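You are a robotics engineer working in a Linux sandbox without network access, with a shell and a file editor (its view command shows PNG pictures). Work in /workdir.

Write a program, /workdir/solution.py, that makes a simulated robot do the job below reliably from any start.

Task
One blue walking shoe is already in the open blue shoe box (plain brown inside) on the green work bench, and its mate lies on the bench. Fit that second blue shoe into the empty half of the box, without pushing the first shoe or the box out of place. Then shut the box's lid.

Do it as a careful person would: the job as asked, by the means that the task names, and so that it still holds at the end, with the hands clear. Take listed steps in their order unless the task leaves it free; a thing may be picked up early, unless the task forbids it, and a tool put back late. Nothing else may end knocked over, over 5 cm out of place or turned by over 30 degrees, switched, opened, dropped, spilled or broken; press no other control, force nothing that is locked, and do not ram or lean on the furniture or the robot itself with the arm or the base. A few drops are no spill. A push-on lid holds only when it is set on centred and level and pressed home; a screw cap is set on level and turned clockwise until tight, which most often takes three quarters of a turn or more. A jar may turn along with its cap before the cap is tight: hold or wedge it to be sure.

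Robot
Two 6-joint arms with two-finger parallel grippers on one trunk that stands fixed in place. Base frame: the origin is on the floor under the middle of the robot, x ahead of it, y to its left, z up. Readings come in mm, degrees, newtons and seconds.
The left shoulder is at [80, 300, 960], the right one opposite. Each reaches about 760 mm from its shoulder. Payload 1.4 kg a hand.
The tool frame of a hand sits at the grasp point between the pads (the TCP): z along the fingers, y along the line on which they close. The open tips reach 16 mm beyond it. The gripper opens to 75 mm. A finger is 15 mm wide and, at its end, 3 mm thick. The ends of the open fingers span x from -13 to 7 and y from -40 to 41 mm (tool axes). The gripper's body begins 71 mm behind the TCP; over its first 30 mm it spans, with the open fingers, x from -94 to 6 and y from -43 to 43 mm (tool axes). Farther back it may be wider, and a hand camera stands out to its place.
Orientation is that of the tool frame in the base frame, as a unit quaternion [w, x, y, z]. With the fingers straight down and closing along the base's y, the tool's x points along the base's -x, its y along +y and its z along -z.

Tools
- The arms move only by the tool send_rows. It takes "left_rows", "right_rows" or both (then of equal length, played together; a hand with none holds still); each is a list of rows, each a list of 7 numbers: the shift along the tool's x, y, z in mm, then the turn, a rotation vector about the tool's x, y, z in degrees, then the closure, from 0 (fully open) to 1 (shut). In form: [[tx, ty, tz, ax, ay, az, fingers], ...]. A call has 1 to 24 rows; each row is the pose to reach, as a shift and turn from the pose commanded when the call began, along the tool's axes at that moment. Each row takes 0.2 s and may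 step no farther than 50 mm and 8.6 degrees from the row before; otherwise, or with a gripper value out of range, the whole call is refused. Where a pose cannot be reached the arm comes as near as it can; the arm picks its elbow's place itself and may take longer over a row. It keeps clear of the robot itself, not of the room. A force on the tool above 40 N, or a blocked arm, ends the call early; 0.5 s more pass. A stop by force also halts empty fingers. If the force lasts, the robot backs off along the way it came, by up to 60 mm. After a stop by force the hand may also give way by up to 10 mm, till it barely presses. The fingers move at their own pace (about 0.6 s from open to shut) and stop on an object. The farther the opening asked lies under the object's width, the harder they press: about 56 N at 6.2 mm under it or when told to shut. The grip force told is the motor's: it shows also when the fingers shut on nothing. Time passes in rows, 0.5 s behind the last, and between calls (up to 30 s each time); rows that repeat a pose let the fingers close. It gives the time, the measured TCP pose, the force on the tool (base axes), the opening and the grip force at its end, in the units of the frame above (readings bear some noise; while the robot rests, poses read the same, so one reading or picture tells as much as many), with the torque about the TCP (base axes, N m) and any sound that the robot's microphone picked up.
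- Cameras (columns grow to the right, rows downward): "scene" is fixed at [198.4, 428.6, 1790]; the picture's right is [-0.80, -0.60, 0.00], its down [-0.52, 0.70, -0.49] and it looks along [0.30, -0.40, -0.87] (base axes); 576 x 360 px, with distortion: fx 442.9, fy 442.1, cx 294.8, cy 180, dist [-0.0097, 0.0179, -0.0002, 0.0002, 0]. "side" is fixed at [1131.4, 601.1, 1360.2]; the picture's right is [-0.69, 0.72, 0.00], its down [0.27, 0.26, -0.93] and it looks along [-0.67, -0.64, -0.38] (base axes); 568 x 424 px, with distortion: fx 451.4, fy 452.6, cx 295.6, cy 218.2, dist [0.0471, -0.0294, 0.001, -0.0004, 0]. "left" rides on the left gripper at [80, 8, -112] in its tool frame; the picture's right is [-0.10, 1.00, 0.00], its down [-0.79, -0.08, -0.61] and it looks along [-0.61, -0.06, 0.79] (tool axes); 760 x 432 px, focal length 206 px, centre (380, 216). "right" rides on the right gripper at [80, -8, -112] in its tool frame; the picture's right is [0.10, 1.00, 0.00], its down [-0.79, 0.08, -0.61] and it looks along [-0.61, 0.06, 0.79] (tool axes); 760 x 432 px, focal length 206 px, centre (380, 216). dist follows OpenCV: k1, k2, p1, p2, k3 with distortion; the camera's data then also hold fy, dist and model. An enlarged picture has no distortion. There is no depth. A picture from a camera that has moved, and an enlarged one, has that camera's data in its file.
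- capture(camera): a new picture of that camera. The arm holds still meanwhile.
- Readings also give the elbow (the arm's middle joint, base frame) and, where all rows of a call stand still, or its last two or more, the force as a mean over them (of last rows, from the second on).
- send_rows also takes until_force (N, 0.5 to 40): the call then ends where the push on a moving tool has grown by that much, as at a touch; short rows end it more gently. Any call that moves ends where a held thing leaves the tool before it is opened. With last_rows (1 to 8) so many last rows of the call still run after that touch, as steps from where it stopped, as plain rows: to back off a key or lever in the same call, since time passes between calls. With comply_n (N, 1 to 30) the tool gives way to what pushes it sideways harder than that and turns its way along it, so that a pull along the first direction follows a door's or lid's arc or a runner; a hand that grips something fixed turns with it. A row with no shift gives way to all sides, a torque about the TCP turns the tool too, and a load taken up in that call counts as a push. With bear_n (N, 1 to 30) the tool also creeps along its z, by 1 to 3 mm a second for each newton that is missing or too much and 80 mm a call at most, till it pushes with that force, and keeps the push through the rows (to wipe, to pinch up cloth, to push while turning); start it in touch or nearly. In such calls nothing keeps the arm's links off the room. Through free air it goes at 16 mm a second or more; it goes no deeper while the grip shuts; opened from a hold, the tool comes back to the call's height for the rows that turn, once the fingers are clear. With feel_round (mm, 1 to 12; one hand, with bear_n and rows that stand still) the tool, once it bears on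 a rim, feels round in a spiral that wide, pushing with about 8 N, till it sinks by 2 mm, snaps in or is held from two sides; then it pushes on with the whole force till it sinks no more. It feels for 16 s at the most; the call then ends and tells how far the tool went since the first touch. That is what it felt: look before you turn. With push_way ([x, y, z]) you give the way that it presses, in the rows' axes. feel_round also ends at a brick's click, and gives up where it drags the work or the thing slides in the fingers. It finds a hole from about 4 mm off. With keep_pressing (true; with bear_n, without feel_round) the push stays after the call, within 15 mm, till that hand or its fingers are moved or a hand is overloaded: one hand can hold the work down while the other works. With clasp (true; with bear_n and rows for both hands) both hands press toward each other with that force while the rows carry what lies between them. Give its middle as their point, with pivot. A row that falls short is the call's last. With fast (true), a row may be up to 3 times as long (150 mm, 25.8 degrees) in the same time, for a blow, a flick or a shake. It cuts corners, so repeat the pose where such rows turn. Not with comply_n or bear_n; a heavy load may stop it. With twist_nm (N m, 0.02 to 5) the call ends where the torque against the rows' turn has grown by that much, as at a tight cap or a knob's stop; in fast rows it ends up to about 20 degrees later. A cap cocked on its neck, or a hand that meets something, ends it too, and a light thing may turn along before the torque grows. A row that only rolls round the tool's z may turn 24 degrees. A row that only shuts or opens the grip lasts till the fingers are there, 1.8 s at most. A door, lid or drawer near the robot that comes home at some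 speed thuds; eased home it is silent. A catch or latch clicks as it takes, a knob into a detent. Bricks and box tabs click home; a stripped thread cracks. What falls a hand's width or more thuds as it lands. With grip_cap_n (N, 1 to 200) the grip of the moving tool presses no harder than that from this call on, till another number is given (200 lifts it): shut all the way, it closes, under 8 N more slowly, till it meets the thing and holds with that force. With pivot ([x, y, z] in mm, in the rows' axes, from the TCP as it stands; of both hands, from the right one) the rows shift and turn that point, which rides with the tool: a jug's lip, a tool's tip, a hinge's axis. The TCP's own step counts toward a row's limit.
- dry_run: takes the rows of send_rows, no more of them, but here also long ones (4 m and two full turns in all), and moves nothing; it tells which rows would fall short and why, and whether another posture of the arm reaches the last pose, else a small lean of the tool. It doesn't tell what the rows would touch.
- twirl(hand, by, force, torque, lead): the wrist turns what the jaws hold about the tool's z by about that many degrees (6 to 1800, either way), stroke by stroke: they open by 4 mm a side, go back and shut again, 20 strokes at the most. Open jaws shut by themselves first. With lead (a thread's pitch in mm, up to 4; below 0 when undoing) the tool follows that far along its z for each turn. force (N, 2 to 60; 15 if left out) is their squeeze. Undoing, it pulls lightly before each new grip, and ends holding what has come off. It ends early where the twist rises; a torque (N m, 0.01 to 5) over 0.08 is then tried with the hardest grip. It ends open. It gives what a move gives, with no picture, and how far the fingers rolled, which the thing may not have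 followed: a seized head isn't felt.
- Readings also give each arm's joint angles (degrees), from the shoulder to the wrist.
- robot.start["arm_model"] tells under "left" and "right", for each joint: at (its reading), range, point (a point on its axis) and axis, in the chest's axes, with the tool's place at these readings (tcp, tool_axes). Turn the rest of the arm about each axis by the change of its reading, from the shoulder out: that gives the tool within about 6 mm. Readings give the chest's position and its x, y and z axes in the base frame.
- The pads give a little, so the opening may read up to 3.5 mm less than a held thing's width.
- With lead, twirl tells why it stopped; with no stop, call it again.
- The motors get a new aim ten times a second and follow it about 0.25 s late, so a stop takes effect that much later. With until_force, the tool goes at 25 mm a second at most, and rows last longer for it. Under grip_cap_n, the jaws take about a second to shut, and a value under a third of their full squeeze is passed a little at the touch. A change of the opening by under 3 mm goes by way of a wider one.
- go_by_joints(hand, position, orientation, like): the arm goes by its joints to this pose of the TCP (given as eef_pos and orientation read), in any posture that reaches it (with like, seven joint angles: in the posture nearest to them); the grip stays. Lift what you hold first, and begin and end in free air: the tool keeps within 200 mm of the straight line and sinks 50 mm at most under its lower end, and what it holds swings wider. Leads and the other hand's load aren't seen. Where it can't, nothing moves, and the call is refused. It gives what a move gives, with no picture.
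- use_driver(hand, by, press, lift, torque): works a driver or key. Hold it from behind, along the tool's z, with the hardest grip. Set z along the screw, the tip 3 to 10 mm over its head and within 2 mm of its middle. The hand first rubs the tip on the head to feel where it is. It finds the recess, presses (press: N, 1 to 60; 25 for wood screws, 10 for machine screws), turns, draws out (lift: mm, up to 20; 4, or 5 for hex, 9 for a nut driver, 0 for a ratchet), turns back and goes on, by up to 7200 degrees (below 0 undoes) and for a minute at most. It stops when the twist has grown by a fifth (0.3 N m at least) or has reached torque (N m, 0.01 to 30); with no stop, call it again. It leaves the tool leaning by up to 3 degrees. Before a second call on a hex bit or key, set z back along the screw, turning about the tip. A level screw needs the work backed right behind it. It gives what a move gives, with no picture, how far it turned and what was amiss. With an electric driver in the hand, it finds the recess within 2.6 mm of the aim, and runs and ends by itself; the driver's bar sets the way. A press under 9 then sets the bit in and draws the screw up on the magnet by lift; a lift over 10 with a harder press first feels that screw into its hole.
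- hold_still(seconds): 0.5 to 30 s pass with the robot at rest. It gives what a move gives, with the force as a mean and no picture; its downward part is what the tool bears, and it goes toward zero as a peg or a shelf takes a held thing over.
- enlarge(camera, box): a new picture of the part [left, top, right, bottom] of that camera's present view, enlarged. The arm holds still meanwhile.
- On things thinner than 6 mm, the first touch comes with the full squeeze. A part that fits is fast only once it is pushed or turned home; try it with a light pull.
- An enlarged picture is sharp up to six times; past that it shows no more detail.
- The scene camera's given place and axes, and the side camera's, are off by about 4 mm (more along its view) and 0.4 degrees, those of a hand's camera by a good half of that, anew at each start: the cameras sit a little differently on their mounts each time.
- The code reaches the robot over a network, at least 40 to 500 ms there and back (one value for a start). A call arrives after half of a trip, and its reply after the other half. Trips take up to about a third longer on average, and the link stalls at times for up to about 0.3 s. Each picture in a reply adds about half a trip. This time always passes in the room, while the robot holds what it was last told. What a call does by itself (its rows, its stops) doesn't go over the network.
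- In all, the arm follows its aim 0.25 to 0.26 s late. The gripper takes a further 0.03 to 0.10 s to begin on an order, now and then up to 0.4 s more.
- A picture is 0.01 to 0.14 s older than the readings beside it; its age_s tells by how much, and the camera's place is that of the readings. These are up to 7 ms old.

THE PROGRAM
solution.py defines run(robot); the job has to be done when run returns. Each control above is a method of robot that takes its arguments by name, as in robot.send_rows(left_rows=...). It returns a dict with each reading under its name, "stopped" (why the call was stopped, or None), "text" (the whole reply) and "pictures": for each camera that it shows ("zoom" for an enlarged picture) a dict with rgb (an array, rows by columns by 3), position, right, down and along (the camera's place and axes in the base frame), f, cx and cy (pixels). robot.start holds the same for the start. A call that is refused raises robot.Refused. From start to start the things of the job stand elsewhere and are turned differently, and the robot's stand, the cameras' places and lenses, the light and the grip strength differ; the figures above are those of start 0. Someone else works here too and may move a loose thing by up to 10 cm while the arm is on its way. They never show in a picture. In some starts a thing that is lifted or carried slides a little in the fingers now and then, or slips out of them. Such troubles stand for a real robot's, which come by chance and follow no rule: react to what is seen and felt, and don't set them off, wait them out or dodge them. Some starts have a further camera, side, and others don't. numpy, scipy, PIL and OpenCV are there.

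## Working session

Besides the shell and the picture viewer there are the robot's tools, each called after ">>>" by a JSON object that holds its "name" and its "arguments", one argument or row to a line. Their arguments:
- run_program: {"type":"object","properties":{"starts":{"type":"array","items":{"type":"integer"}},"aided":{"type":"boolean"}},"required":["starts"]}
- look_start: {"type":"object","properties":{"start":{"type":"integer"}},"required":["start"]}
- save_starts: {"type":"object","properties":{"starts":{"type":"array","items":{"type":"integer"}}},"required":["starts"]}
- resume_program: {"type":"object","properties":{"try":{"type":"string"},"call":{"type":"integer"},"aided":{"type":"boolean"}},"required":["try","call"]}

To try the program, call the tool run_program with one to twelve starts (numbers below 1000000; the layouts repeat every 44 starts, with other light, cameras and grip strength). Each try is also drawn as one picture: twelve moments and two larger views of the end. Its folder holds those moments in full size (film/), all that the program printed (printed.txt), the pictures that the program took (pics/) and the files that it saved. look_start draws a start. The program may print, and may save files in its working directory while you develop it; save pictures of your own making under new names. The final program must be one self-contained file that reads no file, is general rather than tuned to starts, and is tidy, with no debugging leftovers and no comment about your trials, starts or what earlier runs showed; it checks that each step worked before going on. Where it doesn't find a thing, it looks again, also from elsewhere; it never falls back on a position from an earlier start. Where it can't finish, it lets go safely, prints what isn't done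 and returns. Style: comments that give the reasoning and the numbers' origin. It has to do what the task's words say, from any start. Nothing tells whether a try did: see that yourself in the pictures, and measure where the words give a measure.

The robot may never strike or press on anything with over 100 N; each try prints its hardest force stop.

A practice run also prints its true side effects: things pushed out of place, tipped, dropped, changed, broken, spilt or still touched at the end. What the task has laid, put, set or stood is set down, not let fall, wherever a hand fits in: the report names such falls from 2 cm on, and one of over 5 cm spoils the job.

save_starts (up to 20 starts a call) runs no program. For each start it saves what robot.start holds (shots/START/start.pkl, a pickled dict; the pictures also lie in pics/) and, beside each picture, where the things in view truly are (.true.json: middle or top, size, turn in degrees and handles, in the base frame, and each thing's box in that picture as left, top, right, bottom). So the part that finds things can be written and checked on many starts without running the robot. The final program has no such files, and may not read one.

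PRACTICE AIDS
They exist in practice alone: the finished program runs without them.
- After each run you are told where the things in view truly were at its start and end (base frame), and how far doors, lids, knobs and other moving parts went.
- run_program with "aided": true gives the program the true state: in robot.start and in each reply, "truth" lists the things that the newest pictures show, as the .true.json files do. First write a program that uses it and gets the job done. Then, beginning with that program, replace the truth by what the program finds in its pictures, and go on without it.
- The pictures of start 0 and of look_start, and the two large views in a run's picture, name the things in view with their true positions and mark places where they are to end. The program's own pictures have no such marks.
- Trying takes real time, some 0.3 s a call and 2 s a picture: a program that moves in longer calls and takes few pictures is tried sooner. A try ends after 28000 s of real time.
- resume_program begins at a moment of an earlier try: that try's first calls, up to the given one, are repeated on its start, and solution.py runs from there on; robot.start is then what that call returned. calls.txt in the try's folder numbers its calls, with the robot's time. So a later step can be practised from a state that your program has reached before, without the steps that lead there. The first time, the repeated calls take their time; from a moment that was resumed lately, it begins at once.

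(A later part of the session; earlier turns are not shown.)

```bash
cd /workdir/dev; cat src/e_*.py
```

```text
# ---------------------------------------------------------------------------------------------
# Room to move
# ---------------------------------------------------------------------------------------------

FREE_RADIUS = 740.0     # the bench's front, which the robot is stood up to, is free of tall things
LOW_THINGS = 26.0       # brushes and cloths lie about; only fingers and the shoe go lower than they
ROOMY = 25.0            # clearance on long moves: the arm strays by up to 2 cm from its path
WAY_STEP = 14.0         # ways are checked at steps of this much travel


def block_gaps(points, frame, blocks):
    """How far each point lies outside the nearest of these blocks."""
    local = frame[:3, :3].T @ (points.reshape(-1, 3) - place_of(frame)).T
    gaps = np.full(local.shape[1], np.inf)
    for low, high in np.array(blocks)[..., None]:
        outside = np.maximum(low - local, local - high)
        gaps = np.minimum(gaps, np.sqrt((np.maximum(outside, 0) ** 2).sum(0)) + np.minimum(outside.max(0), 0))
    return gaps.reshape(points.shape[:-1])


class Room:
    """What an arm has to keep clear of."""

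    def __init__(self, blocks, outline, balls=None):
        self.blocks, self.balls = blocks, balls
        # Furniture stands behind the work, so all within the hull of robot and work is free of it.
        ring = apply(about(Z, np.arange(0, 360, 20)), [FREE_RADIUS * X])[:, 0]
        self.fence = ConvexHull(np.concatenate([ring, outline])[:, :2]).equations

    def around(self, balls):
        """A list of how far a set of balls is from touching each thing but the bench."""
        centres = balls[..., :3].reshape(-1, 3)
        gaps = [ROOMY - (centres[:, :2] @ self.fence[:, :2].T + self.fence[:, 2]).max(1)]
        gaps += [block_gaps(centres, frame, blocks) for frame, blocks in self.blocks]
        if self.balls is not None:
            gaps.append((cdist(centres, self.balls[:, :3]) - self.balls[:, 3]).min(1))
        return [(gap.reshape(balls.shape[:-1]) - balls[..., 3]).min(-1) for gap in gaps]

    def around_arm(self, hand, posture, gap):
        balls = arm_balls(hand, posture, gap)
        heights = balls[..., 2] - balls[..., 3] - BENCH_Z
        heights[..., FINGERS:] -= LOW_THINGS
        # Folded up, the hand and its camera come near the arm's own foot and upper arm.
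        foot = moved_balls(shift(np.broadcast_to(arm_base(hand), np.shape(posture)[:-1] + (3,))), FOOT_BALLS)
        near, far = np.concatenate([foot, balls[..., -3:, :]], -2)[..., None, :], balls[..., None, FINGERS:HAND, :]
        folded = (length(near[..., :3] - far[..., :3]) - near[..., 3] - far[..., 3]).min((-1, -2))
        return self.around(balls) + [heights.min(-1), folded]

    def around_shoe(self, shoe):
        balls = moved_balls(shoe, SHOE_BALLS)
        return self.around(balls) + [(balls[..., 0] - balls[..., 3]).min(-1) - TRUNK_FRONT]

    def for_arm(self, hand, posture, gap):
        return np.min(self.around_arm(hand, posture, gap), 0)

    def for_shoe(self, shoe):
        return np.min(self.around_shoe(shoe), 0)


def height_of(shoe):
    """Of the shoe's lowest point over the bench."""
    return apply(shoe, RIGHT_SHOE.points[::2])[..., 2].min(-1) - BENCH_Z


def shortfall(value, wanted, least):
    """A cost: nothing from `wanted` up, 1 at `least`, and out of the question below that."""
    return np.where(value < least, np.inf, (np.maximum(wanted - value, 0) / (wanted - least)) ** 2)


def pose_cost(room, hand, tools, gap, wanted=ROOMY, least=4.0):
    """How hard it is for the arm to stand at these tool poses."""
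    postures = posture_for(hand, tools)
    cost = shortfall(slack_of(postures), 16, 2)
    reached = np.isfinite(cost)
    if reached.any():
        cost[reached] += 2 * shortfall(room.for_arm(hand, postures[reached], gap), wanted, least)
    return cost


def joint_steps(first, last, step):
    return np.linspace(first, last, int(travel(first, last) / step) + 2)


def spaced(way, steps, spacing):
    """Postures at an even spacing along a way, given the length of each of its steps."""
    along = np.r_[0, np.cumsum(steps)]
    marks = np.linspace(0, along[-1], int(along[-1] / spacing) + 2)
    return np.stack([np.interp(marks, along, joint) for joint in way.T], 1)


class WayFinder:
    """Finds a way between two postures.  `gaps` gives, for some postures, a row of clearances for each obstacle."""

    def __init__(self, gaps, first, last, random):
        self.gaps, self.random = gaps, random
        self.ends = np.array([first, last])
        self.at_ends = gaps(self.ends)
        self.low = np.maximum(self.ends.min(0) - 50, LOWEST + 3)
        self.high = np.minimum(self.ends.max(0) + 50, HIGHEST - 3)

    def find(self):
        for margin in (1.4 * ROOMY, 0.9 * ROOMY, 0.5 * ROOMY):
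            way = self.any_way(margin)
            if way is not None:
                return self.eased(self.shortened(way, margin), margin)
        raise Trouble("there is no free way for the arm")

    def blocked(self, postures, margin):
        # An end may lie close to an obstacle; the way then has to draw away from that one.
        near_end = (self.at_ends[:, None] - 1.5 + 0.08 * travel(postures[:, None], self.ends)).min(-1)
        return (self.gaps(postures) < np.minimum(margin, near_end)).any(0)

    def any_way(self, margin):
        """The straight way, or else where trees of ways that grow from both ends meet."""
        def grow(tree, target):
            way = tree[travel(np.array([way[-1] for way in tree]), target).argmin()]
            steps = joint_steps(way[-1], target, WAY_STEP)
            free = np.argmax(np.r_[self.blocked(steps, margin), True])
            tree.append(np.concatenate([way, steps[1:free if free == len(steps) else free * 3 // 4]]))
            return tree[-1][-1]

        trees = [[self.ends[:1]], [self.ends[1:]]]
        if np.allclose(grow(trees[0], self.ends[1]), self.ends[1]):
            return trees[0][-1]
        for count in range(700):
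            one, other = trees[count % 2], trees[1 - count % 2]
            target = self.random.uniform(self.low, self.high)
            # Every other target lies close to the tree, so that it finds its way out of a tight corner.
            if count % 4 > 1:
                target = one[self.random.integers(len(one))][-1] + self.random.normal(0, 60, 6) / MM_PER_DEGREE
            reached = grow(one, target.clip(self.low, self.high))
            if np.allclose(grow(other, reached), reached):
                return np.concatenate([trees[0][-1], trees[1][-1][::-1]])
        return None

    def shortened(self, way, margin):
        """Straightens pieces of a way at random, in some of the joints at a time."""
        for _ in range(250):
            start, end = np.sort(self.random.integers(-3, len(way) + 3, 2).clip(0, len(way) - 1))
            piece = way[start:end + 1]
            straight = np.where(self.random.random(6) < 0.6, np.linspace(piece[0], piece[-1], len(piece)), piece)
            if not np.allclose(straight, piece) and not self.blocked(straight, margin).any():
                piece[:] = straight
        return way

    def eased(self, way, margin):
        """Lets a way settle like a rubber band that all obstacles within twice the roomy distance repel."""
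        probes = np.concatenate([np.zeros((1, 6)), np.diag(1 / MM_PER_DEGREE)])
        best = np.inf, way
        for _ in range(40):
            way = spaced(way, travel(way[:-1], way[1:]), WAY_STEP)
            strain = 1 + ((np.maximum(2 * ROOMY - self.gaps(way[:, None] + probes), 0) / 15) ** 3).sum(0)
            cost = strain[:, 0].mean() * travel(way[:-1], way[1:]).sum()
            if cost < best[0] and not self.blocked(way, margin).any():
                best = cost, way.copy()
            # The smoothing below pulls a bend in by a quarter of the step squared over its radius.
            push = WAY_STEP ** 2 / 4 * np.log(strain[1:-1, :1] / strain[1:-1, 1:]) / MM_PER_DEGREE
            way[1:-1] = (way[1:-1] + push).clip(np.minimum(self.low, way[1:-1]), np.maximum(self.high, way[1:-1]))
            way[1:-1] = (way[:-2] + 2 * way[1:-1] + way[2:]) / 4
        return best[1]


# ---------------------------------------------------------------------------------------------
# Ways to hold the shoe and to bring it into the box
# ---------------------------------------------------------------------------------------------

PINCH_GAP = 42.0        # open so far, the inner finger goes down the middle of the 46 mm opening
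RELEASE_GAP = 24.0      # frees the wall by 8 mm a side, and keeps the outer finger off the box
PINCH_HEIGHT = 46.0     # 20 mm under the collar's edge, so that the shoe may slide and still be held
WALL_OUT = 29.0         # there the wall stands so far from the shoe's middle
ABOVE_PINCH = 60.0      # from here the fingertips clear the collar by 12 mm
WALL_LEAN = 7.0         # the collar's wall leans in by this much where the pads meet it


def wall_pinch(wall, facing, slope, x, lean):
    """The tool, in the shoe's frame, with the collar's left (1) or right (-1) wall between its pads.

    The hand's camera is toward the heel (facing 0) or the toe (180), and the hand slopes that way.
    It leans over the opening by `lean`; leaning far, it moves out to keep off the other wall.
    """
    on_wall = shift([x, WALL_OUT * wall - 1, PINCH_HEIGHT]) @ about(X, lean * wall)
    return on_wall @ shift(np.clip(lean - 16, 0, 8) * wall * Y) @ about(Z, facing) @ about(Y, 180 - slope)


# The x of the pinch, by facing and slope.  A finger is a wedge of 47 degrees, and between its edges there
# is just this much play in the 95 mm from the collar's heel to its tongue; with a slope under 0, none.
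PINCH_PLACES = {0: {0: [-78], 15: [-72, -58], 25: [-72, -52], 35: [-72, -52], 45: [-66, -48], 52: [-54]},
                180: {0: [-38], 15: [-58, -38], 25: [-58, -38], 35: [-60, -43], 43: [-62, -50], 50: [-63]}}
HOLD_KINDS = np.array([(wall, facing, slope, x) for wall in (1, -1) for facing, by_slope in PINCH_PLACES.items()
                       for slope, places in by_slope.items() for x in places])
# The shoe rocks into line as the pads close, so each hold can be taken with several leans.  A hand that
# leans more than the wall reaches farther; one that leans outward can take a shoe that lies on its side.
LEANS, LEAN_DRAWBACKS = (WALL_LEAN, 22, 35, -25), np.array([0, 0.6, 4, 4])
PINCHES = np.array([[wall_pinch(*kind, lean) for lean in LEANS] for kind in HOLD_KINDS])
HOLDS = inverse(PINCHES[:, 0])      # the shoe in the tool's frame


def above(shoe, pinch):
    """Where the tool waits before it comes down over the collar, in the plane of its pads."""
    across = pinch[..., :3, 1]
    upward = Z - across * across[..., 2:]
    return shoe @ shift(ABOVE_PINCH * upward / upward[..., 2:]) @ pinch


def outward_axis(hand, tool):
    """Turned about this level axis through its TCP, the tool reaches farther: the wrist nears the shoulder."""
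    axis = np.cross(place_of(tool) - arm_base(hand), Z)
    return axis / length(axis)[..., None]


def pinch_cost(room, hand, shoe, pinches, give=0.0):
    """How hard it is to take the shoe up, or to set it down, at these poses with these pinches.

    Over the collar, where the arm reaches less far, the tool is turned outward by `give`.
    """
    waiting = above(shoe, pinches)
    waiting = turned_in_place(waiting, give * outward_axis(hand, waiting))
    return np.maximum(pose_cost(room, hand, shoe @ pinches, PINCH_GAP), pose_cost(room, hand, waiting, PINCH_GAP))


# Ways down into the box: the shoe's roll, then its place along the box and its lean at the bottom,
# and the same over the rim.  Higher up the arm reaches less far, so it may have to lean more there.
DESCENTS = np.array([row for row in grid((0, 9, 18), (-10, 0, 10), (0, 5), (-24, -12, 0, 12, 24), (0, 8, 16, 26))
                     if row[4] >= row[2]])
DESCENT_DRAWBACK = (np.abs(DESCENTS) / [22, 100, 25, 250, 60]).sum(1)       # landing level matters most
DESCENT_STEPS = 9
OVER_RIM = 24.0         # more than the arm sags under the shoe


def descent(room, hand, hold, goal):
    """The cost and the tool poses of the best way down to `goal`, for a shoe at `hold` in the tool."""
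    floor = goal[2, 3] - BENCH_Z
    top = BOX_H + OVER_RIM if floor > 0 else ABOVE_PINCH
    level = goal @ inverse(hold)
    outward = outward_axis(hand, level)
    sideways = goal[:3, 0] * np.sign(goal[:3, 0] @ outward)
    roll, low_place, low_lean, high_place, high_lean = DESCENTS.T[:, :, None, None]
    part = np.linspace(1, 0, DESCENT_STEPS)[:, None]
    tools = shift((low_place + part * (high_place - low_place)) * goal[:3, 0]) @ level
    tools = turned_in_place(tools, roll * sideways + (low_lean + part * (high_lean - low_lean)) * outward)
    postures = posture_for(hand, tools[:, -1])
    usable = slack_of(postures) > 0
    if not usable.any():
        return np.inf, None
    tools = tools[usable]
    tools = shift((floor + part * (top - floor) - height_of(tools @ hold)[..., None]) * Z) @ tools
    postures = posture_for(hand, tools)
    cost = DESCENT_DRAWBACK[usable] + 1.5 * shortfall(slack_of(postures).min(1), 14, 0)
    # Clearances are slow to reckon, so only the best ways so far are checked, for the shoe and then the arm.
    best = np.argsort(cost)[:90]
    if not np.isfinite(cost[best[0]]):
        return np.inf, None
    cost[best] += 3 * shortfall(room.for_shoe(tools[best] @ hold).min(1), 11, 0)
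    best = best[np.argsort(cost[best])[:20]]
    cost[best] += 3 * shortfall(room.for_arm(hand, postures[best], RELEASE_GAP).min(1), 18, 0)
    index = best[np.argmin(cost[best])]
    return cost[index], tools[index]


def best_descent(room, hand, hold, goals):
    return min((descent(room, hand, hold, goal) for goal in goals), key=lambda found: found[0])


Route = namedtuple("Route", "cost hand pinch hold stop")    # `stop` is a pose on the bench, or None for the box
EXTRA_STEP = 1.5        # the cost of setting the shoe down once more, or of raising the lid first


def best_route(room, shoe, goals, spots, failed):
    """The first leg of the cheapest way into the box, with up to two stops at `spots` on the bench.

    It shuns pinches that bring the fingers within some 20 mm of where they were in the `failed` ones.
    """
    def costs(poses, leans, give=0.0):
        """By pose, by hand and hold, and by lean."""
        by_hand = [pinch_cost(room, hand, poses[:, None, None], PINCHES[:, :leans], give) for hand in SIDE]
        return np.concatenate(by_hand, 1) + LEAN_DRAWBACKS[:leans] + give / 3

    by_lean = np.minimum(*(costs(shoe[None], len(LEANS), give)[0] for give in (0.0, 10.0)))
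    for pinch in failed:
        apart = length(apply(PINCHES - pinch, FINGER_BALLS[:, :3])).mean(-1)
        by_lean += np.tile(4 * np.exp(-apart / 20), (len(SIDE), 1))
    take = by_lean.min(1)
    if not np.isfinite(take).any():
        return Route(np.inf, None, None, None, None)
    onward = finish = np.array([best_descent(room, hand, hold, goals)[0] for hand in SIDE for hold in HOLDS])
    if (take + finish).min() > take.min() + EXTRA_STEP + finish.min() and len(spots):
        there = np.concatenate([costs(part, 2) for part in np.array_split(spots, len(spots) // 50 + 1)])
        set_down = there[..., 0] + EXTRA_STEP + length(place_of(spots) - place_of(shoe))[:, None] / 750
        for _ in range(2):      # each pass allows one more stop
            by_stop = set_down + (there.min(2) + onward).min(1, keepdims=True)
            onward = np.minimum(finish, by_stop.min(0))
    best = np.argmin(take + onward)
    hand, kind = divmod(best, len(HOLDS))
    stop = spots[by_stop[:, best].argmin()] if onward[best] < finish[best] else None
    return Route(take[best] + onward[best], list(SIDE)[hand], PINCHES[kind, by_lean[best].argmin()], HOLDS[kind], stop)


# ---------------------------------------------------------------------------------------------
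# Ways to swing the lid.  The box is so light that a hand holding the lid would drag it about, so
# the shut fingers only push on the lid's outer face, where it is free to slide and to give way.
# ---------------------------------------------------------------------------------------------

# Where the fingertip goes, as x and the distance from the hinge: some 25 mm inside the lid's edges.
PUSH_POINTS = np.concatenate([grid((-131, 131), (75, 100, 130, 160, 187)), grid((-70, 0, 70), (187,))])
# The hand's bearing against the line from its shoulder, its angle from straight up, and its roll.
PUSH_KIND_STEPS = (15, 12, 30)
PUSH_KINDS = grid(range(-5, 6), range(5, 16), range(-4, 5)) * PUSH_KIND_STEPS
PUSH_TURNS = about(Z, PUSH_KINDS[:, 0]) @ about(Y, PUSH_KINDS[:, 1]) @ about(Z, PUSH_KINDS[:, 2])
FINGERTIP = np.array([-3.0, 0.0, 13.0])
STAND_OFF = 35.0        # the fingers begin and end so far from the lid
PUSH_STEP = 8.0         # degrees of the lid from one planned pose to the next
SOLID_LID = [((-BOX_X, -LID_DEPTH, -FLAP_DEPTH), (BOX_X, 0, 2))]    # too thick to pass between a finger's balls


def laid_on_lid(room, hand, tools, lid, height):
    """Moves tools, with their tips in the lid's plane, out till the fingers lie on it, and `height` more.

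    Gives them with their costs.  Fingers that point away from the face meet the lid at its edge; if they
    do so steeply, it slides off them.
    """
    balls = moved_balls(inverse(lid) @ tools, hand_balls(hand, 0.0))
    x, y, z, radius = np.moveaxis(balls[:, :FINGERS], -1, 0)
    over_lid = (np.abs(x) < BOX_X + radius / 2) & (y > -LID_DEPTH - radius / 2)
    lift = np.where(over_lid, radius + 2 - z, 0).max(1)
    body = balls[:, FINGERS:]
    body_gap = (block_gaps(body[..., :3] + lift[:, None, None] * Z, np.eye(4), SOLID_LID) - body[..., 3]).min(1)
    tools = shift(np.outer(lift + height, lid[:3, 2])) @ tools
    return tools, (pose_cost(room, hand, tools, 0.0, least=8.0) + shortfall(-lift, -10, -32)
                   + shortfall(body_gap, 18, 4))


def lid_push(room, hand, box, first, last):
    """The cost and the tool poses of the best push from one angle of the lid to another."""
    lids = lid_frame(box, np.linspace(first, last, int(abs(first - last) / PUSH_STEP) + 2))
    lids = np.concatenate([lids[:1], lids, lids[-1:]])
    heights = np.r_[STAND_OFF, np.zeros(len(lids) - 2), STAND_OFF]
    # From one pose to the next the hand may turn to a neighbouring kind.
    apart = length((PUSH_KINDS[:, None] - PUSH_KINDS) / PUSH_KIND_STEPS)
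    turning = np.where(apart < 1.5, 0.4 * apart ** 2, np.inf)
    best = np.inf, None
    for x, radius in PUSH_POINTS:
        total, steps = np.zeros(len(PUSH_TURNS)), []
        for lid, height in zip(lids, heights):
            tip = place_of(lid @ shift([x, -radius, height]))
            bearing = np.degrees(np.arctan2(*(tip - arm_base(hand))[1::-1]))
            tools = shift(tip) @ about(Z, bearing) @ PUSH_TURNS @ shift(-FINGERTIP)
            steps.append((tools, (total + turning).argmin(1)))
            total = (total + turning).min(1)
            alive = np.isfinite(total)
            if not alive.any():
                break
            tools[alive], costs = laid_on_lid(room, hand, tools[alive], lid, height)
            total[alive] += costs
        # Near the hinge a push takes more force, and an error of place makes more of an angle.
        cost, kind, way = total.min() / len(lids) + (50 / radius) ** 2, total.argmin(), []
        if cost < best[0]:
            for tools, came_from in steps[::-1]:
                way.insert(0, tools[kind])
                kind = came_from[kind]
            best = cost, np.array(way)
    return best
```

```bash
cd /workdir/dev; cat src/g_*.py
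```

```text
# ---------------------------------------------------------------------------------------------
# The job
# ---------------------------------------------------------------------------------------------

BLOCKS = {"box": WALL_BLOCKS, "lid": LID_BLOCKS, "first shoe": SHOE_BLOCKS, "shoe": SHOE_BLOCKS}
# Postures beside the trunk, out of the cameras' way, and postures for a hand to look over the bench.
PARKED = {hand: np.array([55.0 * side, -12, 102, 65, 0, 0]) for hand, side in SIDE.items()}
LOOKOUTS = grid(range(-60, 61, 20), (-10, 5, 20), (50, 65, 80), (80,), (-25, 0, 25), range(-100, 101, 50))
OVER_OPEN_LID = 1060.0      # a TCP this high clears the box even if the box has not been found yet
# Evidence along an outline: a missing thing gives under 0.3, one in place 0.5 to 0.9.  A box that
# is a little way off may give 0.5 too, as its edges run alike.
SURE, CLEAR = 0.42, 0.6
WALL_GAP = (0.8, 15.0)  # the opening reads about 7 mm on the curved collar, 2 on its very edge and 0 on nothing
HIGHEST_HOLD = 60.0     # of the TCP over the sole: higher up, the pads have little of the wall left
ROUNDS = 12             # the longest route takes five rounds; the rest are for setbacks


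class Job:
    def __init__(self, robot):
        self.world = World()
        self.arms = Arms(robot, self.world)
        self.eyes = Eyes(robot, self.world)
        self.troubles = (Trouble, robot.Refused)
        self.taken_from = np.eye(4)     # the shoe's pose when it was last taken up
        self.last_touched = None        # where a hand last had the shoe, and so may have toppled it
        self.failed_pinches = []        # since the shoe was last held well
        self.way_out = None             # for a hand close to the work: a pose to which it can go back straight
        self.to_do = ["the second shoe is not in the box", "the lid is not shut"]

    # --- Going about

    @property
    def holder(self):
        return self.world.carrier.get("shoe")

    def hold(self):
        """The held shoe in the frame of the tool as it is read."""
        return self.world.own[self.holder] @ self.world.own["shoe"]

    def as_read(self, hand, tool):
        """What the tool has to read for it to be truly at this pose."""
        return tool @ inverse(self.world.own[hand])

    def room(self, hand=None, but=()):
        """The obstacles: the trunk, the things that are not held and, for a given hand, the other arm."""
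        things = self.world.things(["shoe"] if self.holder else [])
        blocks = [(pose, BLOCKS[name]) for name, (_, pose) in things.items() if name not in but]
        work = [*things.values(), (RIGHT_SHOE, self.taken_from)]
        outline = np.concatenate([apply(pose, mesh.points) for mesh, pose in work])
        return Room([(np.eye(4), TRUNK_BLOCKS)] + blocks, outline, self.world.arm(OTHER[hand]) if hand else None)

    def go(self, hand, posture):
        """Takes the arm to a posture, well clear of everything."""
        world, room, loaded = self.world, self.room(hand), self.holder == hand

        def gaps(postures):
            rows = room.around_arm(hand, postures, world.gaps[hand])
            if loaded:
                shoes = tool_of(hand, postures) @ self.hold()
                heights, inside = height_of(shoes), read_map(world.inside, place_of(shoes @ shift(SHOE_MIDDLE)))
                # The shoe may slip at any time, so it is best carried over the bench and low.  These two
                # wishes count a tenth: only the widest margin keeps it 50 mm inside and under 250 mm.
                rows += room.around_shoe(shoes) + [heights - LOW_THINGS, 30 + inside / 10, 60 - heights / 10]
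            return np.array(rows)

        way = WayFinder(gaps, world.postures[hand], posture, world.random).find()
        self.way_out = None
        self.arms.follow(hand, way, STEADY if loaded else BRISK)

    def go_near(self, hand, tool):
        """Takes the hand to 40 mm short of a pose, or nearer to it where something is in the way there."""
        postures = np.array([nearest_posture(hand, tool @ shift(-short * Z)) for short in (40, 30, 20, 10, 0)])
        gaps = self.room(hand).for_arm(hand, postures, self.world.gaps[hand])
        self.go(hand, postures[np.minimum(gaps, 1.4 * ROOMY).argmax()])

    def park(self):
        """Takes both hands out of the way, first the one that has less far to go."""
        away = {hand: travel(self.world.postures[hand], PARKED[hand]) for hand in SIDE}
        for hand in sorted(SIDE, key=away.get):
            if away[hand] > 60:
                self.go(hand, PARKED[hand])

    # --- Looking

    def look(self, *groups, hand=None):
        """Fits all to close-ups of these groups of things, and to what the hand sees."""
        self.arms.rest()
        views = [view for group in groups for view in self.eyes.close_ups(*group)]
        return self.world.fit(views + self.eyes.whole([hand] if hand else []))

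    def guesses(self, name, hand):
        """Searches the fixed cameras' pictures, or a hand's, for a thing, and pauses at each guess at its pose."""
        world, views = self.world, self.eyes.whole([hand] if hand else self.eyes.fixed)
        find = {"box": world.find_box, "first shoe": world.find_first_shoe, "shoe": world.find_shoe}[name]
        if find(views):
            yield
        if name == "shoe" and self.last_touched is not None and world.find_toppled_shoe(views, self.last_touched):
            # A fixed camera's whole picture tells the place, but is too coarse to tell which way up it lies.
            if not hand:
                world.find_toppled_shoe(self.eyes.close_ups("shoe"), place_of(world.pose("shoe") @ shift(SHOE_MIDDLE)))
            yield

    def search(self, name, hand=None, to_beat=0.0):
        """Tells whether a search finds a thing, and a closer look bears that out."""
        best, found = (max(SURE, to_beat), dict(self.world.own)), False
        for _ in self.guesses(name, hand):
            seen = agreement(self.look([name], hand=hand), name)
            if seen > best[0]:
                best, found = (seen, dict(self.world.own)), True
            if seen > CLEAR:
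                break
        self.world.own = best[1]
        return found

    def lookouts(self, points):
        """Each hand with each lookout that it can take, and how well it sees these points from there."""
        for hand in SIDE:
            view, gap, tools = self.eyes.at_start[hand], self.world.gaps[hand], tool_of(hand, LOOKOUTS)
            free = (self.room(hand).for_arm(hand, LOOKOUTS, gap) > 2 * ROOMY) & (tools[:, 2, 3] > OVER_OPEN_LID)
            for posture, tool in zip(LOOKOUTS[free], tools[free]):
                view.pose = tool @ view.mount
                seen = self.world.in_sight(view, points, arm_balls(hand, posture, gap), ["shoe", "first shoe"])
                whole = view.shows(view.project(points), 50)
                yield hand, posture, seen * whole / length(points - view.eye)

    def search_from_above(self, name):
        """Searches with the hands' cameras: first where the thing last was, and what was out of sight so far."""
        world = self.world
        points = grid(range(300, 800, 50), range(-600, 601, 50), [BENCH_Z + 50])
        worth = np.ones(len(points))
        if name in world.things():
            worth[length(points - place_of(world.pose(name))) < 130] = 20
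        for camera in self.eyes.fixed:
            worth[world.in_sight(self.eyes.at_start[camera], points, world.robot(), ["shoe"])] /= 5
        for _ in range(3):
            hand, posture, sight = max(self.lookouts(points), key=lambda lookout: lookout[2] @ worth)
            self.go(hand, posture)
            self.arms.rest()
            seen = self.search(name, hand)
            self.park()
            if seen:
                return
            worth[sight > 0] /= 10
        raise Trouble(f"the {name} is nowhere to be seen")

    def survey(self, *names):
        """Makes sure where these things are, with the arms out of the way: someone may have moved them."""
        self.park()
        found = self.look(*[[name] for name in names if name in self.world.own])
        for name in names:
            seen = agreement(found, name)
            if seen < CLEAR and not self.search(name, to_beat=seen) and seen < SURE:
                self.search_from_above(name)

    def expect(self, name, found):
        """Breaks off a step if a thing is not seen in its place, or is seen better in another."""
        world, seen = self.world, agreement(found, name)
        if seen < CLEAR:
            before, points = dict(world.own), MESHES[name].points
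            self.search(name, to_beat=seen)
            if seen < SURE or length(apply(world.own[name], points) - apply(before[name], points)).max() > ROOMY:
                raise Trouble(f"the {name} is no longer where it was")
            world.own = before

    def see_lid(self):
        """The lid's angle, wherever in its swing it has come to rest."""
        self.world.find_lid(self.eyes.whole(self.eyes.fixed))
        self.look(["box", "lid"])
        return self.world.lid_angle

    # --- The shoe

    def goals(self):
        """The middle of the room beside the first shoe, with the toe to either end."""
        world = self.world
        by_first = world.own["first shoe"][1, 3] + world.empty_half * SHOE_SURFACE[..., 1].max()
        by_wall = world.empty_half * (BOX_Y - CARD_THICKNESS)
        return world.pose("box") @ shift([0, (by_first + by_wall) / 2, CARD_THICKNESS]) @ about(Z, [0, 180])

    def shoe_is_in(self):
        """Whether it lies in the empty half, under the rim and, give or take the fit's 5 mm, within the walls."""
        shoe = inverse(self.world.pose("box")) @ self.world.pose("shoe")
        x, y, z = apply(shoe, RIGHT_SHOE.points).T
        within_walls = np.abs(x).max() < BOX_X + 5 and np.abs(y).max() < BOX_Y + 5
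        return within_walls and y.mean() * self.world.empty_half > 0 and z.max() < BOX_H

    def spots(self):
        """Poses on bare bench at which the shoe may be set down."""
        spots = on_bench(*grid(np.arange(280, 720, 25), np.arange(-500, 501, 30), np.arange(0, 360, 20)).T)
        # Toe and heel may jut out over what is not seen, such as the bench's edge.
        spots = spots[read_map(self.world.bare, apply(spots, SHOE_SURFACE[1] * [0.85, 1, 1])).min(1) > 0.5]
        room = self.room(but=["shoe"])
        return spots[np.minimum(room.for_shoe(spots), room.for_shoe(shift(ABOVE_PINCH * Z) @ spots)) > ROOMY]

    def plan(self):
        """The best route, and whether the lid has to be raised out of its way first."""
        self.world.map_bench(self.eyes.whole(["scene"])[0])

        def route():
            room, shoe = self.room(but=["shoe"]), self.world.pose("shoe")
            return best_route(room, shoe, self.goals(), self.spots(), self.failed_pinches)

        angle, as_it_is = self.world.lid_angle, route()
        if as_it_is.cost > EXTRA_STEP + 1 and angle > LID_UPRIGHT + 20:
            self.world.lid_angle = LID_UPRIGHT
            raised = route()
            self.world.lid_angle = angle
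            if raised.cost + EXTRA_STEP < as_it_is.cost:
                return raised, True
        if not np.isfinite(as_it_is.cost):
            raise Trouble("no hand can bring the shoe into the box from where it lies")
        return as_it_is, False

    def take(self, route, height):
        """Pinches the shoe's collar and lifts it so high."""
        world, arms, hand, pinch = self.world, self.arms, route.hand, route.pinch

        def waiting():
            return self.as_read(hand, above(world.pose("shoe"), pinch))

        arms.grip(hand, PINCH_GAP)
        # The hand's error changes with its posture, so it is measured afresh, first near by and then on the spot.
        world.own[hand] = np.eye(4)
        self.go_near(hand, waiting())
        for _ in range(2):
            self.expect("shoe", self.look(["shoe"], hand=hand))
            arms.settle(hand, waiting(), 3)
        self.taken_from, self.way_out = world.pose("shoe"), (hand, waiting())
        self.last_touched, tool = place_of(self.taken_from), self.as_read(hand, self.taken_from @ pinch)
        self.failed_pinches.append(pinch)
        arms.settle(hand, tool, 3)
        arms.grip(hand, 0)
        if not WALL_GAP[0] < world.gaps[hand] < WALL_GAP[1]:
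            arms.grip(hand, PINCH_GAP)
            raise Trouble("the fingers missed the collar")
        world.carrier["shoe"], world.own["shoe"], self.way_out = hand, route.hold, None
        self.lift(hand, tool, height)
        self.check_hold(["shoe"])
        if inverse(world.own["shoe"])[2, 3] > HIGHEST_HOLD:
            raise Trouble("the shoe has slid to the fingers' ends")
        self.failed_pinches.clear()

    def lift(self, hand, tool, height=ABOVE_PINCH):
        """Goes straight up from a pose.  The load changes on the way, so the first moves end well off."""
        for _ in range(2):
            self.arms.slide(hand, shift(height * Z) @ tool)
        self.arms.settle(hand, shift(height * Z) @ tool, 7)

    def still_held(self):
        if self.holder and self.world.gaps[self.holder] < WALL_GAP[0]:
            self.note_release()
        return self.holder is not None

    def check_hold(self, *groups):
        """Sees how the shoe sits in the fingers: it turns as it is taken up, and it may slide."""
        found = self.look(*groups, hand=self.holder)
        if not self.still_held():
            raise Trouble("the shoe slipped out of the fingers")
        return found

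    def way_down(self, goals):
        cost, tools = best_descent(self.room(), self.holder, self.hold(), goals)
        if not np.isfinite(cost):
            raise Trouble("the arm cannot set the shoe down there with this hold")
        return tools

    def note_release(self):
        """The shoe is expected to stand right under where it was held."""
        shoe = self.world.pose("shoe")
        del self.world.carrier["shoe"]
        self.world.own["shoe"] = stood_up(shoe)
        self.last_touched = place_of(shoe)

    def set_down(self, tools):
        """Ends a way down with the shoe's weight off the arm, opens, and goes back up."""
        hand, arms = self.holder, self.arms
        arms.settle(hand, tools[-2], 3)
        arms.slide(hand, tools[-1], GENTLE / 2)
        # The arm is aimed high by its sag under the shoe, and would spring up by that much on opening.
        arms.send(hand, np.linspace(arms.aims[hand], nearest_posture(hand, tools[-1]), 5)[1:])
        self.release()

    def release(self):
        hand, self.way_out = self.holder, None
        self.note_release()
        self.arms.grip(hand, RELEASE_GAP)
        self.lift(hand, self.world.read[hand])

    def put_on_bench(self, spot):
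        self.go(self.holder, posture_for(self.holder, self.way_down([spot])[0]))
        self.check_hold(["shoe"])
        tools = self.way_down([spot])
        self.arms.follow(self.holder, posture_for(self.holder, tools[:-1]), GENTLE)
        self.set_down(tools)

    def put_in_box(self):
        """Lowers the shoe in stages, with a look before each.  Tells whether it is then seen to lie in the box."""
        hand = self.holder
        self.go(hand, posture_for(hand, self.way_down(self.goals())[0]))
        for first, last in ((0, 1), (1, 5), (5, DESCENT_STEPS - 1)):
            self.expect("box", self.check_hold(["box", "shoe"]))
            tools = self.way_down(self.goals())
            self.way_out = hand, tools[0]
            self.arms.follow(hand, posture_for(hand, tools[first:last]), GENTLE)
            self.arms.settle(hand, tools[last - 1], 3)
        self.set_down(tools)
        self.world.own["shoe"] = shift(CARD_THICKNESS * Z) @ self.world.own["shoe"]
        return agreement(self.look(["box"], hand=hand), "shoe") > CLEAR and self.shoe_is_in()

    def carry(self, route):
        """Brings the shoe one leg on.  Tells whether it is then seen to lie in the box."""
        shoe, height = self.world.pose("shoe"), ABOVE_PINCH
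        if (np.abs(place_of(inverse(self.world.pose("box")) @ shoe))[:2] < (BOX_X, BOX_Y)).all():
            height = max(height, BOX_H + OVER_RIM - height_of(shoe))
        self.take(route, height)
        if route.stop is None:
            return self.put_in_box()
        self.put_on_bench(route.stop)
        return False

    def box_the_shoe(self):
        """One round of work on the shoe.  Tells whether it is seen to lie in the box."""
        # The first shoe is sought only while its mate cannot be in the box, where it could be taken for it.
        self.survey(*(["box", "first shoe", "shoe"] if self.last_touched is None else ["box", "shoe"]))
        if self.shoe_is_in():
            return True
        route, lid_first = self.plan()
        if lid_first:
            self.push_lid(LID_UPRIGHT)
            return False
        return self.carry(route)

    # --- The lid

    def push_lid(self, angle):
        """Swings the lid to this angle with the hand that can do it best, and sees where it stays."""
        world, arms = self.world, self.arms
        room, box = self.room(but=["lid"]), world.pose("box")
        pushes = {hand: lid_push(room, hand, box, world.lid_angle, angle) for hand in SIDE}
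        hand = min(SIDE, key=lambda hand: pushes[hand][0])
        if pushes[hand][1] is None:
            raise Trouble("the lid is out of reach")
        way = inverse(box) @ pushes[hand][1]
        arms.grip(hand, 0)
        self.go_near(hand, box @ way[0])
        self.expect("box", self.look(["box", "lid"], hand=hand))
        tools = self.as_read(hand, world.pose("box") @ way)
        try:
            arms.settle(hand, tools[0], 4)
            arms.follow(hand, [nearest_posture(hand, tool) for tool in tools[1:]], GENTLE)
            world.lid_angle = angle if angle > LID_TIPPED else 0
        finally:
            arms.rest(1)
            self.see_lid()

    def shut_the_lid(self):
        """One round of work on the lid.  Tells whether it is seen to be shut."""
        self.survey("box")
        angle = self.see_lid()
        if angle > LID_SHUT:
            # A lid that has stuck on its way down is pushed right home.
            self.push_lid(LID_TIPPED if angle > LID_TIPPED + PUSH_STEP else 0)
        return angle <= LID_SHUT

    # --- The whole

    def free_hands(self):
        """After a setback, the hand draws back from the work and sets down a shoe that it still holds."""
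        with contextlib.suppress(*self.troubles):
            if self.way_out:
                self.arms.slide(*self.way_out)
        self.way_out = None
        # A shoe that has not come free of the box would drag the box along.
        if self.still_held() and self.room().for_shoe(self.world.pose("shoe")) > 0:
            self.put_back()
        if self.still_held():
            self.put_straight_down()

    def put_back(self):
        """Tries a few spots on the bench for the held shoe, first those near where it was taken up."""
        spots = np.concatenate([[stood_up(self.taken_from)], self.spots()])
        cost = pinch_cost(self.room(), self.holder, spots, inverse(self.hold()))
        cost += length(place_of(spots) - place_of(self.taken_from)) / 200
        for spot in spots[np.argsort(cost)[:4]]:
            if self.still_held():
                with contextlib.suppress(*self.troubles):
                    self.put_on_bench(spot)

    def put_straight_down(self):
        """The last resort: lowers the held shoe onto whatever lies under it, and lets go."""
        hand, shoe = self.holder, self.world.pose("shoe")
        steps = shift(np.outer(-np.arange(0, max(height_of(shoe), 1), 3), Z))
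        gaps = self.room().for_shoe(steps @ shoe)
        lowest = np.argmax(np.r_[gaps < min(0, gaps[0]) - 3, True]) - 1
        with contextlib.suppress(*self.troubles):
            self.set_down(steps[[max(lowest - 5, 0), lowest]] @ self.world.read[hand])
        # Where the way down was blocked, the shoe already rests on something.
        if self.holder:
            self.release()

    def persist(self, step):
        """Repeats a step till it has worked, unless it meets the same trouble time after time."""
        troubles = []
        for _ in range(ROUNDS):
            try:
                if step():
                    return
                troubles.clear()
            except self.troubles as trouble:
                print(f"Looking again: {trouble}.")
                self.free_hands()
                troubles.append(str(trouble))
                if troubles.count(str(trouble)) == 4:
                    raise
        raise Trouble("it did not work in several tries")

    def work(self):
        # A first search comes before any move, so that the arms keep clear of the box from the start.
        if self.search("box"):
            self.search("shoe")
        for step in (self.box_the_shoe, self.shut_the_lid):
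            self.persist(step)
            self.to_do.pop(0)


def run(robot):
    job = Job(robot)
    try:
        job.work()
        print("Done: both shoes are in the box, and its lid is shut.")
    except job.troubles as trouble:
        print(f"Not done: {' and '.join(job.to_do)}.  The reason: {trouble}.")
        with contextlib.suppress(*job.troubles):
            job.park()
```

```bash
cd /workdir/dev; cat src/f_*.py; cat sim.py mc.py build.sh; cat common.py
```

```text
# ---------------------------------------------------------------------------------------------
# Moving and looking
# ---------------------------------------------------------------------------------------------

# A row may step 50 mm and 8.6 degrees, so a degree of turn counts as 5.5 mm.
BRISK, STEADY, GENTLE = 36.0, 22.0, 9.0     # mm a row: with an empty hand, with the shoe, close to things
MOST_ROWS = 24
FREE_LEAD, LOADED_LEAD = 2.0, 4.5           # degrees by which a joint trails its aim, without and with the shoe
MOST_LEAD = 10.0                            # a joint that trails so far is being held back
MOST_FRICTION = 16.0                        # mm; friction alone keeps the tool off by half of that
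SMALL_TURNS = grid(*[np.arange(-12, 13, 2)] * 3)


def nearest_posture(hand, tool):
    """The posture for a tool pose.  Where a limit is in the way, the tool keeps its place and turns a little."""
    postures = posture_for(hand, turned_in_place(tool, SMALL_TURNS))
    best = np.argmin(length(SMALL_TURNS) - 10 * np.minimum(slack_of(postures), 0))
    return postures[best].clip(LOWEST, HIGHEST)


class Arms:
    """Moves the arms.  Their joints are soft, so each aim is kept as far ahead of the reading as it last was."""

    def __init__(self, robot, world):
        self.robot, self.world = robot, world
        self.note(robot.start)
        self.aims, self.gaps = dict(world.postures), dict(world.gaps)

    def note(self, reply):
        """Takes over the readings of a reply."""
        for hand in SIDE:
            tool = shift(reply[f"{hand}_eef_pos"])
            tool[:3, :3] = Rotation.from_quat(np.roll(reply[f"{hand}_orientation"], -1)).as_matrix()
            self.world.read[hand], self.world.postures[hand] = tool, posture_for(hand, tool)
            self.world.gaps[hand] = reply[f"{hand}_finger_gap"]

    def rest(self, seconds=0.5):
        self.note(self.robot.hold_still(seconds=seconds))

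    def lead(self, hand):
        return self.aims[hand] - self.world.postures[hand]

    def rows(self, hand, aims):
        steps = inverse(tool_of(hand, self.aims[hand])) @ tool_of(hand, aims)
        closure = np.full(len(aims), np.clip(1 - self.gaps[hand] / FULL_GAP, 0, 1))
        return {f"{hand}_rows": np.c_[place_of(steps), turn_of(steps), closure].tolist()}

    def send(self, hand, aims):
        """Sends a row for each of these postures."""
        for part in np.array_split(aims, -(-len(aims) // MOST_ROWS)):
            reply = self.robot.send_rows(**self.rows(hand, part))
            self.note(reply)
            self.aims[hand] = part[-1]
            if reply["stopped"] or np.abs(self.lead(hand)).max() > MOST_LEAD:
                self.give_in(hand, reply)

    def give_in(self, hand, reply):
        """Aims the arm at where it is.  The robot does so by itself, unless the arm was softly held back."""
        posture = self.world.postures[hand]
        if not reply["stopped"] and "out of reach" not in reply["text"]:
            self.note(self.robot.send_rows(**self.rows(hand, np.linspace(self.aims[hand], posture, MOST_ROWS))))
        self.aims[hand] = posture
        raise Trouble(f"the {hand} arm did not get there ({reply['stopped'] or 'it fell short'})")

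    def follow(self, hand, postures, pace):
        """Goes through these postures, straight in the joints, at an even pace of the tool."""
        # More lead than friction and load explain comes from a touch; keeping it would only press harder.
        most = LOADED_LEAD if hand in self.world.carrier.values() else FREE_LEAD
        corners = [self.aims[hand], *(np.array(postures) + self.lead(hand).clip(-most, most))]
        fine = np.concatenate([joint_steps(a, b, 4) for a, b in zip(corners, corners[1:])])
        tools = tool_of(hand, fine)
        steps = inverse(tools[:-1]) @ tools[1:]
        self.send(hand, spaced(fine, np.maximum(length(place_of(steps)), 5.5 * length(turn_of(steps))), pace)[1:])

    def slide(self, hand, tool, pace=GENTLE):
        """Goes straight till the tool reads this pose."""
        self.follow(hand, [nearest_posture(hand, step) for step in between(self.world.read[hand], tool, 5)[1:]], pace)

    def settle(self, hand, tool, tolerance):
        """Goes straight to a pose, and again where friction or a load has kept the arm off it."""
        tool, before = tool_of(hand, nearest_posture(hand, tool)), np.inf
        for _ in range(4):
            off = inverse(tool) @ self.world.read[hand]
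            distance = length(place_of(off))
            if distance < tolerance and length(turn_of(off)) < tolerance / 2:
                return
            if distance > max(MOST_FRICTION, before / 2):
                raise Trouble(f"something is in the {hand} hand's way")
            self.slide(hand, tool)
            before = distance

    def grip(self, hand, gap):
        """Sets the opening; five rows give the fingers the second that they need."""
        self.gaps[hand] = gap
        self.send(hand, np.tile(self.aims[hand], (5, 1)))


class Eyes:
    """Takes pictures and turns them into views."""

    def __init__(self, robot, world):
        self.robot, self.world = robot, world
        pictures = robot.start["pictures"]
        self.fixed = [camera for camera in ("scene", "side") if camera in pictures]
        world.read.update({camera: shift(pictures[camera]["position"]) for camera in self.fixed})
        self.casts = {camera: colour_cast(picture) for camera, picture in pictures.items()}
        self.at_start = {camera: self.view(camera, picture) for camera, picture in pictures.items()}

    def view(self, camera, picture):
        return View(camera, picture, self.casts[camera], self.world.read[camera])

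    def whole(self, cameras):
        return [self.view(camera, self.robot.capture(camera=camera)["pictures"][camera]) for camera in cameras]

    def close_ups(self, *names):
        """An enlarged view of these things together from each fixed camera that has them in sight."""
        points = np.concatenate([apply(self.world.pose(name), MESHES[name].points) for name in names])
        views = []
        for camera in self.fixed:
            whole = self.at_start[camera]
            pixels = whole.project(points)
            low, high = np.maximum(pixels.min(0) - 12, 0), np.minimum(pixels.max(0) + 12, whole.size)
            if (high - low > 30).all():
                reply = self.robot.enlarge(camera=camera, box=[int(side) for side in (*low, *high)])
                views.append(self.view(camera, reply["pictures"]["zoom"]))
        return views


"""Kinematic dry test of the whole job with perfect vision."""
import sol
from sol import *
from common import *
from t_find import mkworld
import sys,time
np.set_printoptions(suppress=True,precision=0,linewidth=200)
EASED=WayFinder.eased
def kind_of(p):
    k,l=np.argwhere(np.abs(PINCHES-p).max((2,3))<1e-6)[0];return str(HOLD_KINDS[k].astype(int).tolist()+[LEANS[l]]).replace(' ','')
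class R:
    class Refused(Exception): pass
def sim(d,b,l,g,edge,verbose=False):
    r=R();r.start=d;J=Job(r);w=J.world;w.own['box']=on_bench(*b);w.lid_angle=l;w.own['first shoe']=shift([3,53,4]);w.own['shoe']=on_bench(*g);ev=[];top=[0]
    def send(hand,aims):
        J.arms.aims[hand]=w.postures[hand]=aims[-1];w.read[hand]=tool_of(hand,aims[-1]);w.gaps[hand]=max(J.arms.gaps[hand],4.5)
        if J.holder: top[0]=max(top[0],height_of(tool_of(hand,aims)@J.hold()).max())
        if verbose and len(aims)>9: print(hand,len(aims),*aims[::max(1,len(aims)//4)])
    J.arms.send=send;J.arms.rest=lambda *a:None
    J.look=lambda *a,**k:{('scene',n):np.ones(50) for n in MESHES}
    J.eyes.whole=lambda c:[None];J.eyes.close_ups=lambda *a:[None]
    P=grid(*BENCH_CELLS,[0]);w.map_bench=lambda v:0;w.inside=np.minimum((P-edge[0])@edge[1]-15,P[:,1]+600).reshape(len(BENCH_CELLS[0]),-1);w.bare=1.*(w.inside>0)
    w.find_lid=lambda *a:J.look()
    for n in('take','put_on_bench','put_in_box','push_lid'):
        def f(*a,n=n,o=getattr(J,n)): ev.append(a[0].hand[0]+kind_of(a[0].pinch) if n=='take' else n[7:]);return o(*a)
        setattr(J,n,f)
    def eased(f,way,m):
        o=EASED(f,way,m);fine=spaced(o,travel(o[:-1],o[1:]),5);G=f.gaps(fine);n=len(G)
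        if J.holder: G=G[:-2]
        E=f.at_ends[:len(G)];far=travel(fine[:,None],f.ends).min(1)>90
        G=G[1:];k=(n-3)//2+1
        if J.holder: G=np.delete(G,k-1,0)
        if m<30 or (far.any() and G[:,far].min()<22): ev.append('{m%d %s%.0f@%d}'%(m,'L' if J.holder else '',G[:,far].min(initial=99),G[:,far].min(1,initial=99).argmin()))
        return o
    WayFinder.eased=eased
    sol.print=lambda s:ev.append('!'+s[18:]);sol.ROUNDS=5;t=time.time()
    try: J.persist(J.box_the_shoe);J.persist(J.shut_the_lid);ev.append('OK')
    except Trouble as e: ev.append('FAIL '+str(e))
    return ' '.join(ev)+' top %.0f %.0fs'%(top[0],time.time()-t)
def edge_of(s,b,g):
    dr=([t for f in glob.glob(f'/workdir/shots/{s}/pics/*.true.json') for t in json.load(open(f))['things'] if 'drawer' in t['name']]+[dict(handles=[[min(b[0]-200,g[0]-110),0,0]],axis=[-1,0,0])])[0]
    return np.array(dr['handles'][0]),-np.array(dr['axis'])
if __name__=='__main__':
  for s in (list(map(int,sys.argv[1:])) or starts()):
    d,th=load(s); b,l,g=parse(th);print(s,sim(d,b,l,g,edge_of(s,b,g),len(sys.argv)==2),flush=True)
"""Kinematic test with the shoe moved by 6-10 cm: mc.py seed0 seed1"""
from sim import *
def case(k):
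    rng=np.random.default_rng(k);s=k%32
    d,th=load(s);b,l,g=parse(th);e=edge_of(s,b,g);box=on_bench(*b)
    while True:
        a=rng.uniform(0,6.283);r=rng.uniform(60,100);h=g+[r*np.cos(a),r*np.sin(a),rng.uniform(-15,15)]
        B=moved_balls(on_bench(*h),SHOE_BALLS)
        if (block_gaps(B[:,:3],box,WALL_BLOCKS)-B[:,3]).min()>8 and (np.r_[h[:2],0]-e[0])@e[1]>60 and B[:,0].max()<820: return d,b,l,h,e
if __name__=='__main__':
    ks=range(int(sys.argv[1]),int(sys.argv[2])) if len(sys.argv)==3 else map(int,sys.argv[1].split(','))
    for k in ks:
        c=case(k);print(k,k%32,c[1],c[3],sim(*c),flush=True)
# sh build.sh [spy|noside] [drop]: writes dev/sol.py and ../solution.py (with the logging wrapper if asked; drop = let the shoe fall once, to test recovery)
cd /workdir/dev; cat src/[a-z]_*.py > sol.py; cp sol.py ../solution.py
if [ -n "$1" ]; then echo "NOSIDE='$1'=='noside';MODE='$2';DROP=MODE in('drop','dropin')" >> ../solution.py; cat spy.py >> ../solution.py; fi
import pickle, json, glob, os, numpy as np, cv2
def load(s):
    d=pickle.load(open(f'/workdir/shots/{s}/start.pkl','rb'))
    th=[]
    for f in sorted(glob.glob(f'/workdir/shots/{s}/pics/*.true.json')):
        t=json.load(open(f))['things']
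        if len(t)>len(th): th=t
    return d,th
def parse(th):
    """box (x,y,yaw), lid angle, loose shoe (x,y,yaw)"""
    lid=[t for t in th if t['name'].endswith('box lid')]
    b=[t for t in th if t['name']=='blue shoe box']
    if b: c=b[0].get('centre',b[0].get('top')); box=np.array([c[0],c[1],b[0]['yaw']])
    else:
        a=-np.array(lid[0]['axis']); box=np.array([lid[0]['pivot'][0]+111*a[1],lid[0]['pivot'][1]-111*a[0],np.degrees(np.arctan2(a[1],a[0]))])
    sh=[t for t in th if t['name']=='walking shoe']
    sh.sort(key=lambda t:np.hypot(t['centre'][0]-box[0],t['centre'][1]-box[1]))
    return box,(lid[0]['now'] if lid else 150.),np.array(sh[-1]['centre'][:2]+[sh[-1]['yaw']])
def starts():
    return sorted(int(s) for s in os.listdir('/workdir/shots'))
def sheet(ims,n,path,size=None):
    if size: ims=[cv2.resize(i,size,interpolation=cv2.INTER_AREA) for i in ims]
    H=max(i.shape[0] for i in ims); W=max(i.shape[1] for i in ims)
    o=np.zeros((H*((len(ims)+n-1)//n),W*n,3),np.uint8)
    for k,i in enumerate(ims): o[k//n*H:k//n*H+i.shape[0],k%n*W:k%n*W+i.shape[1]]=i
    cv2.imwrite(path,o)
```

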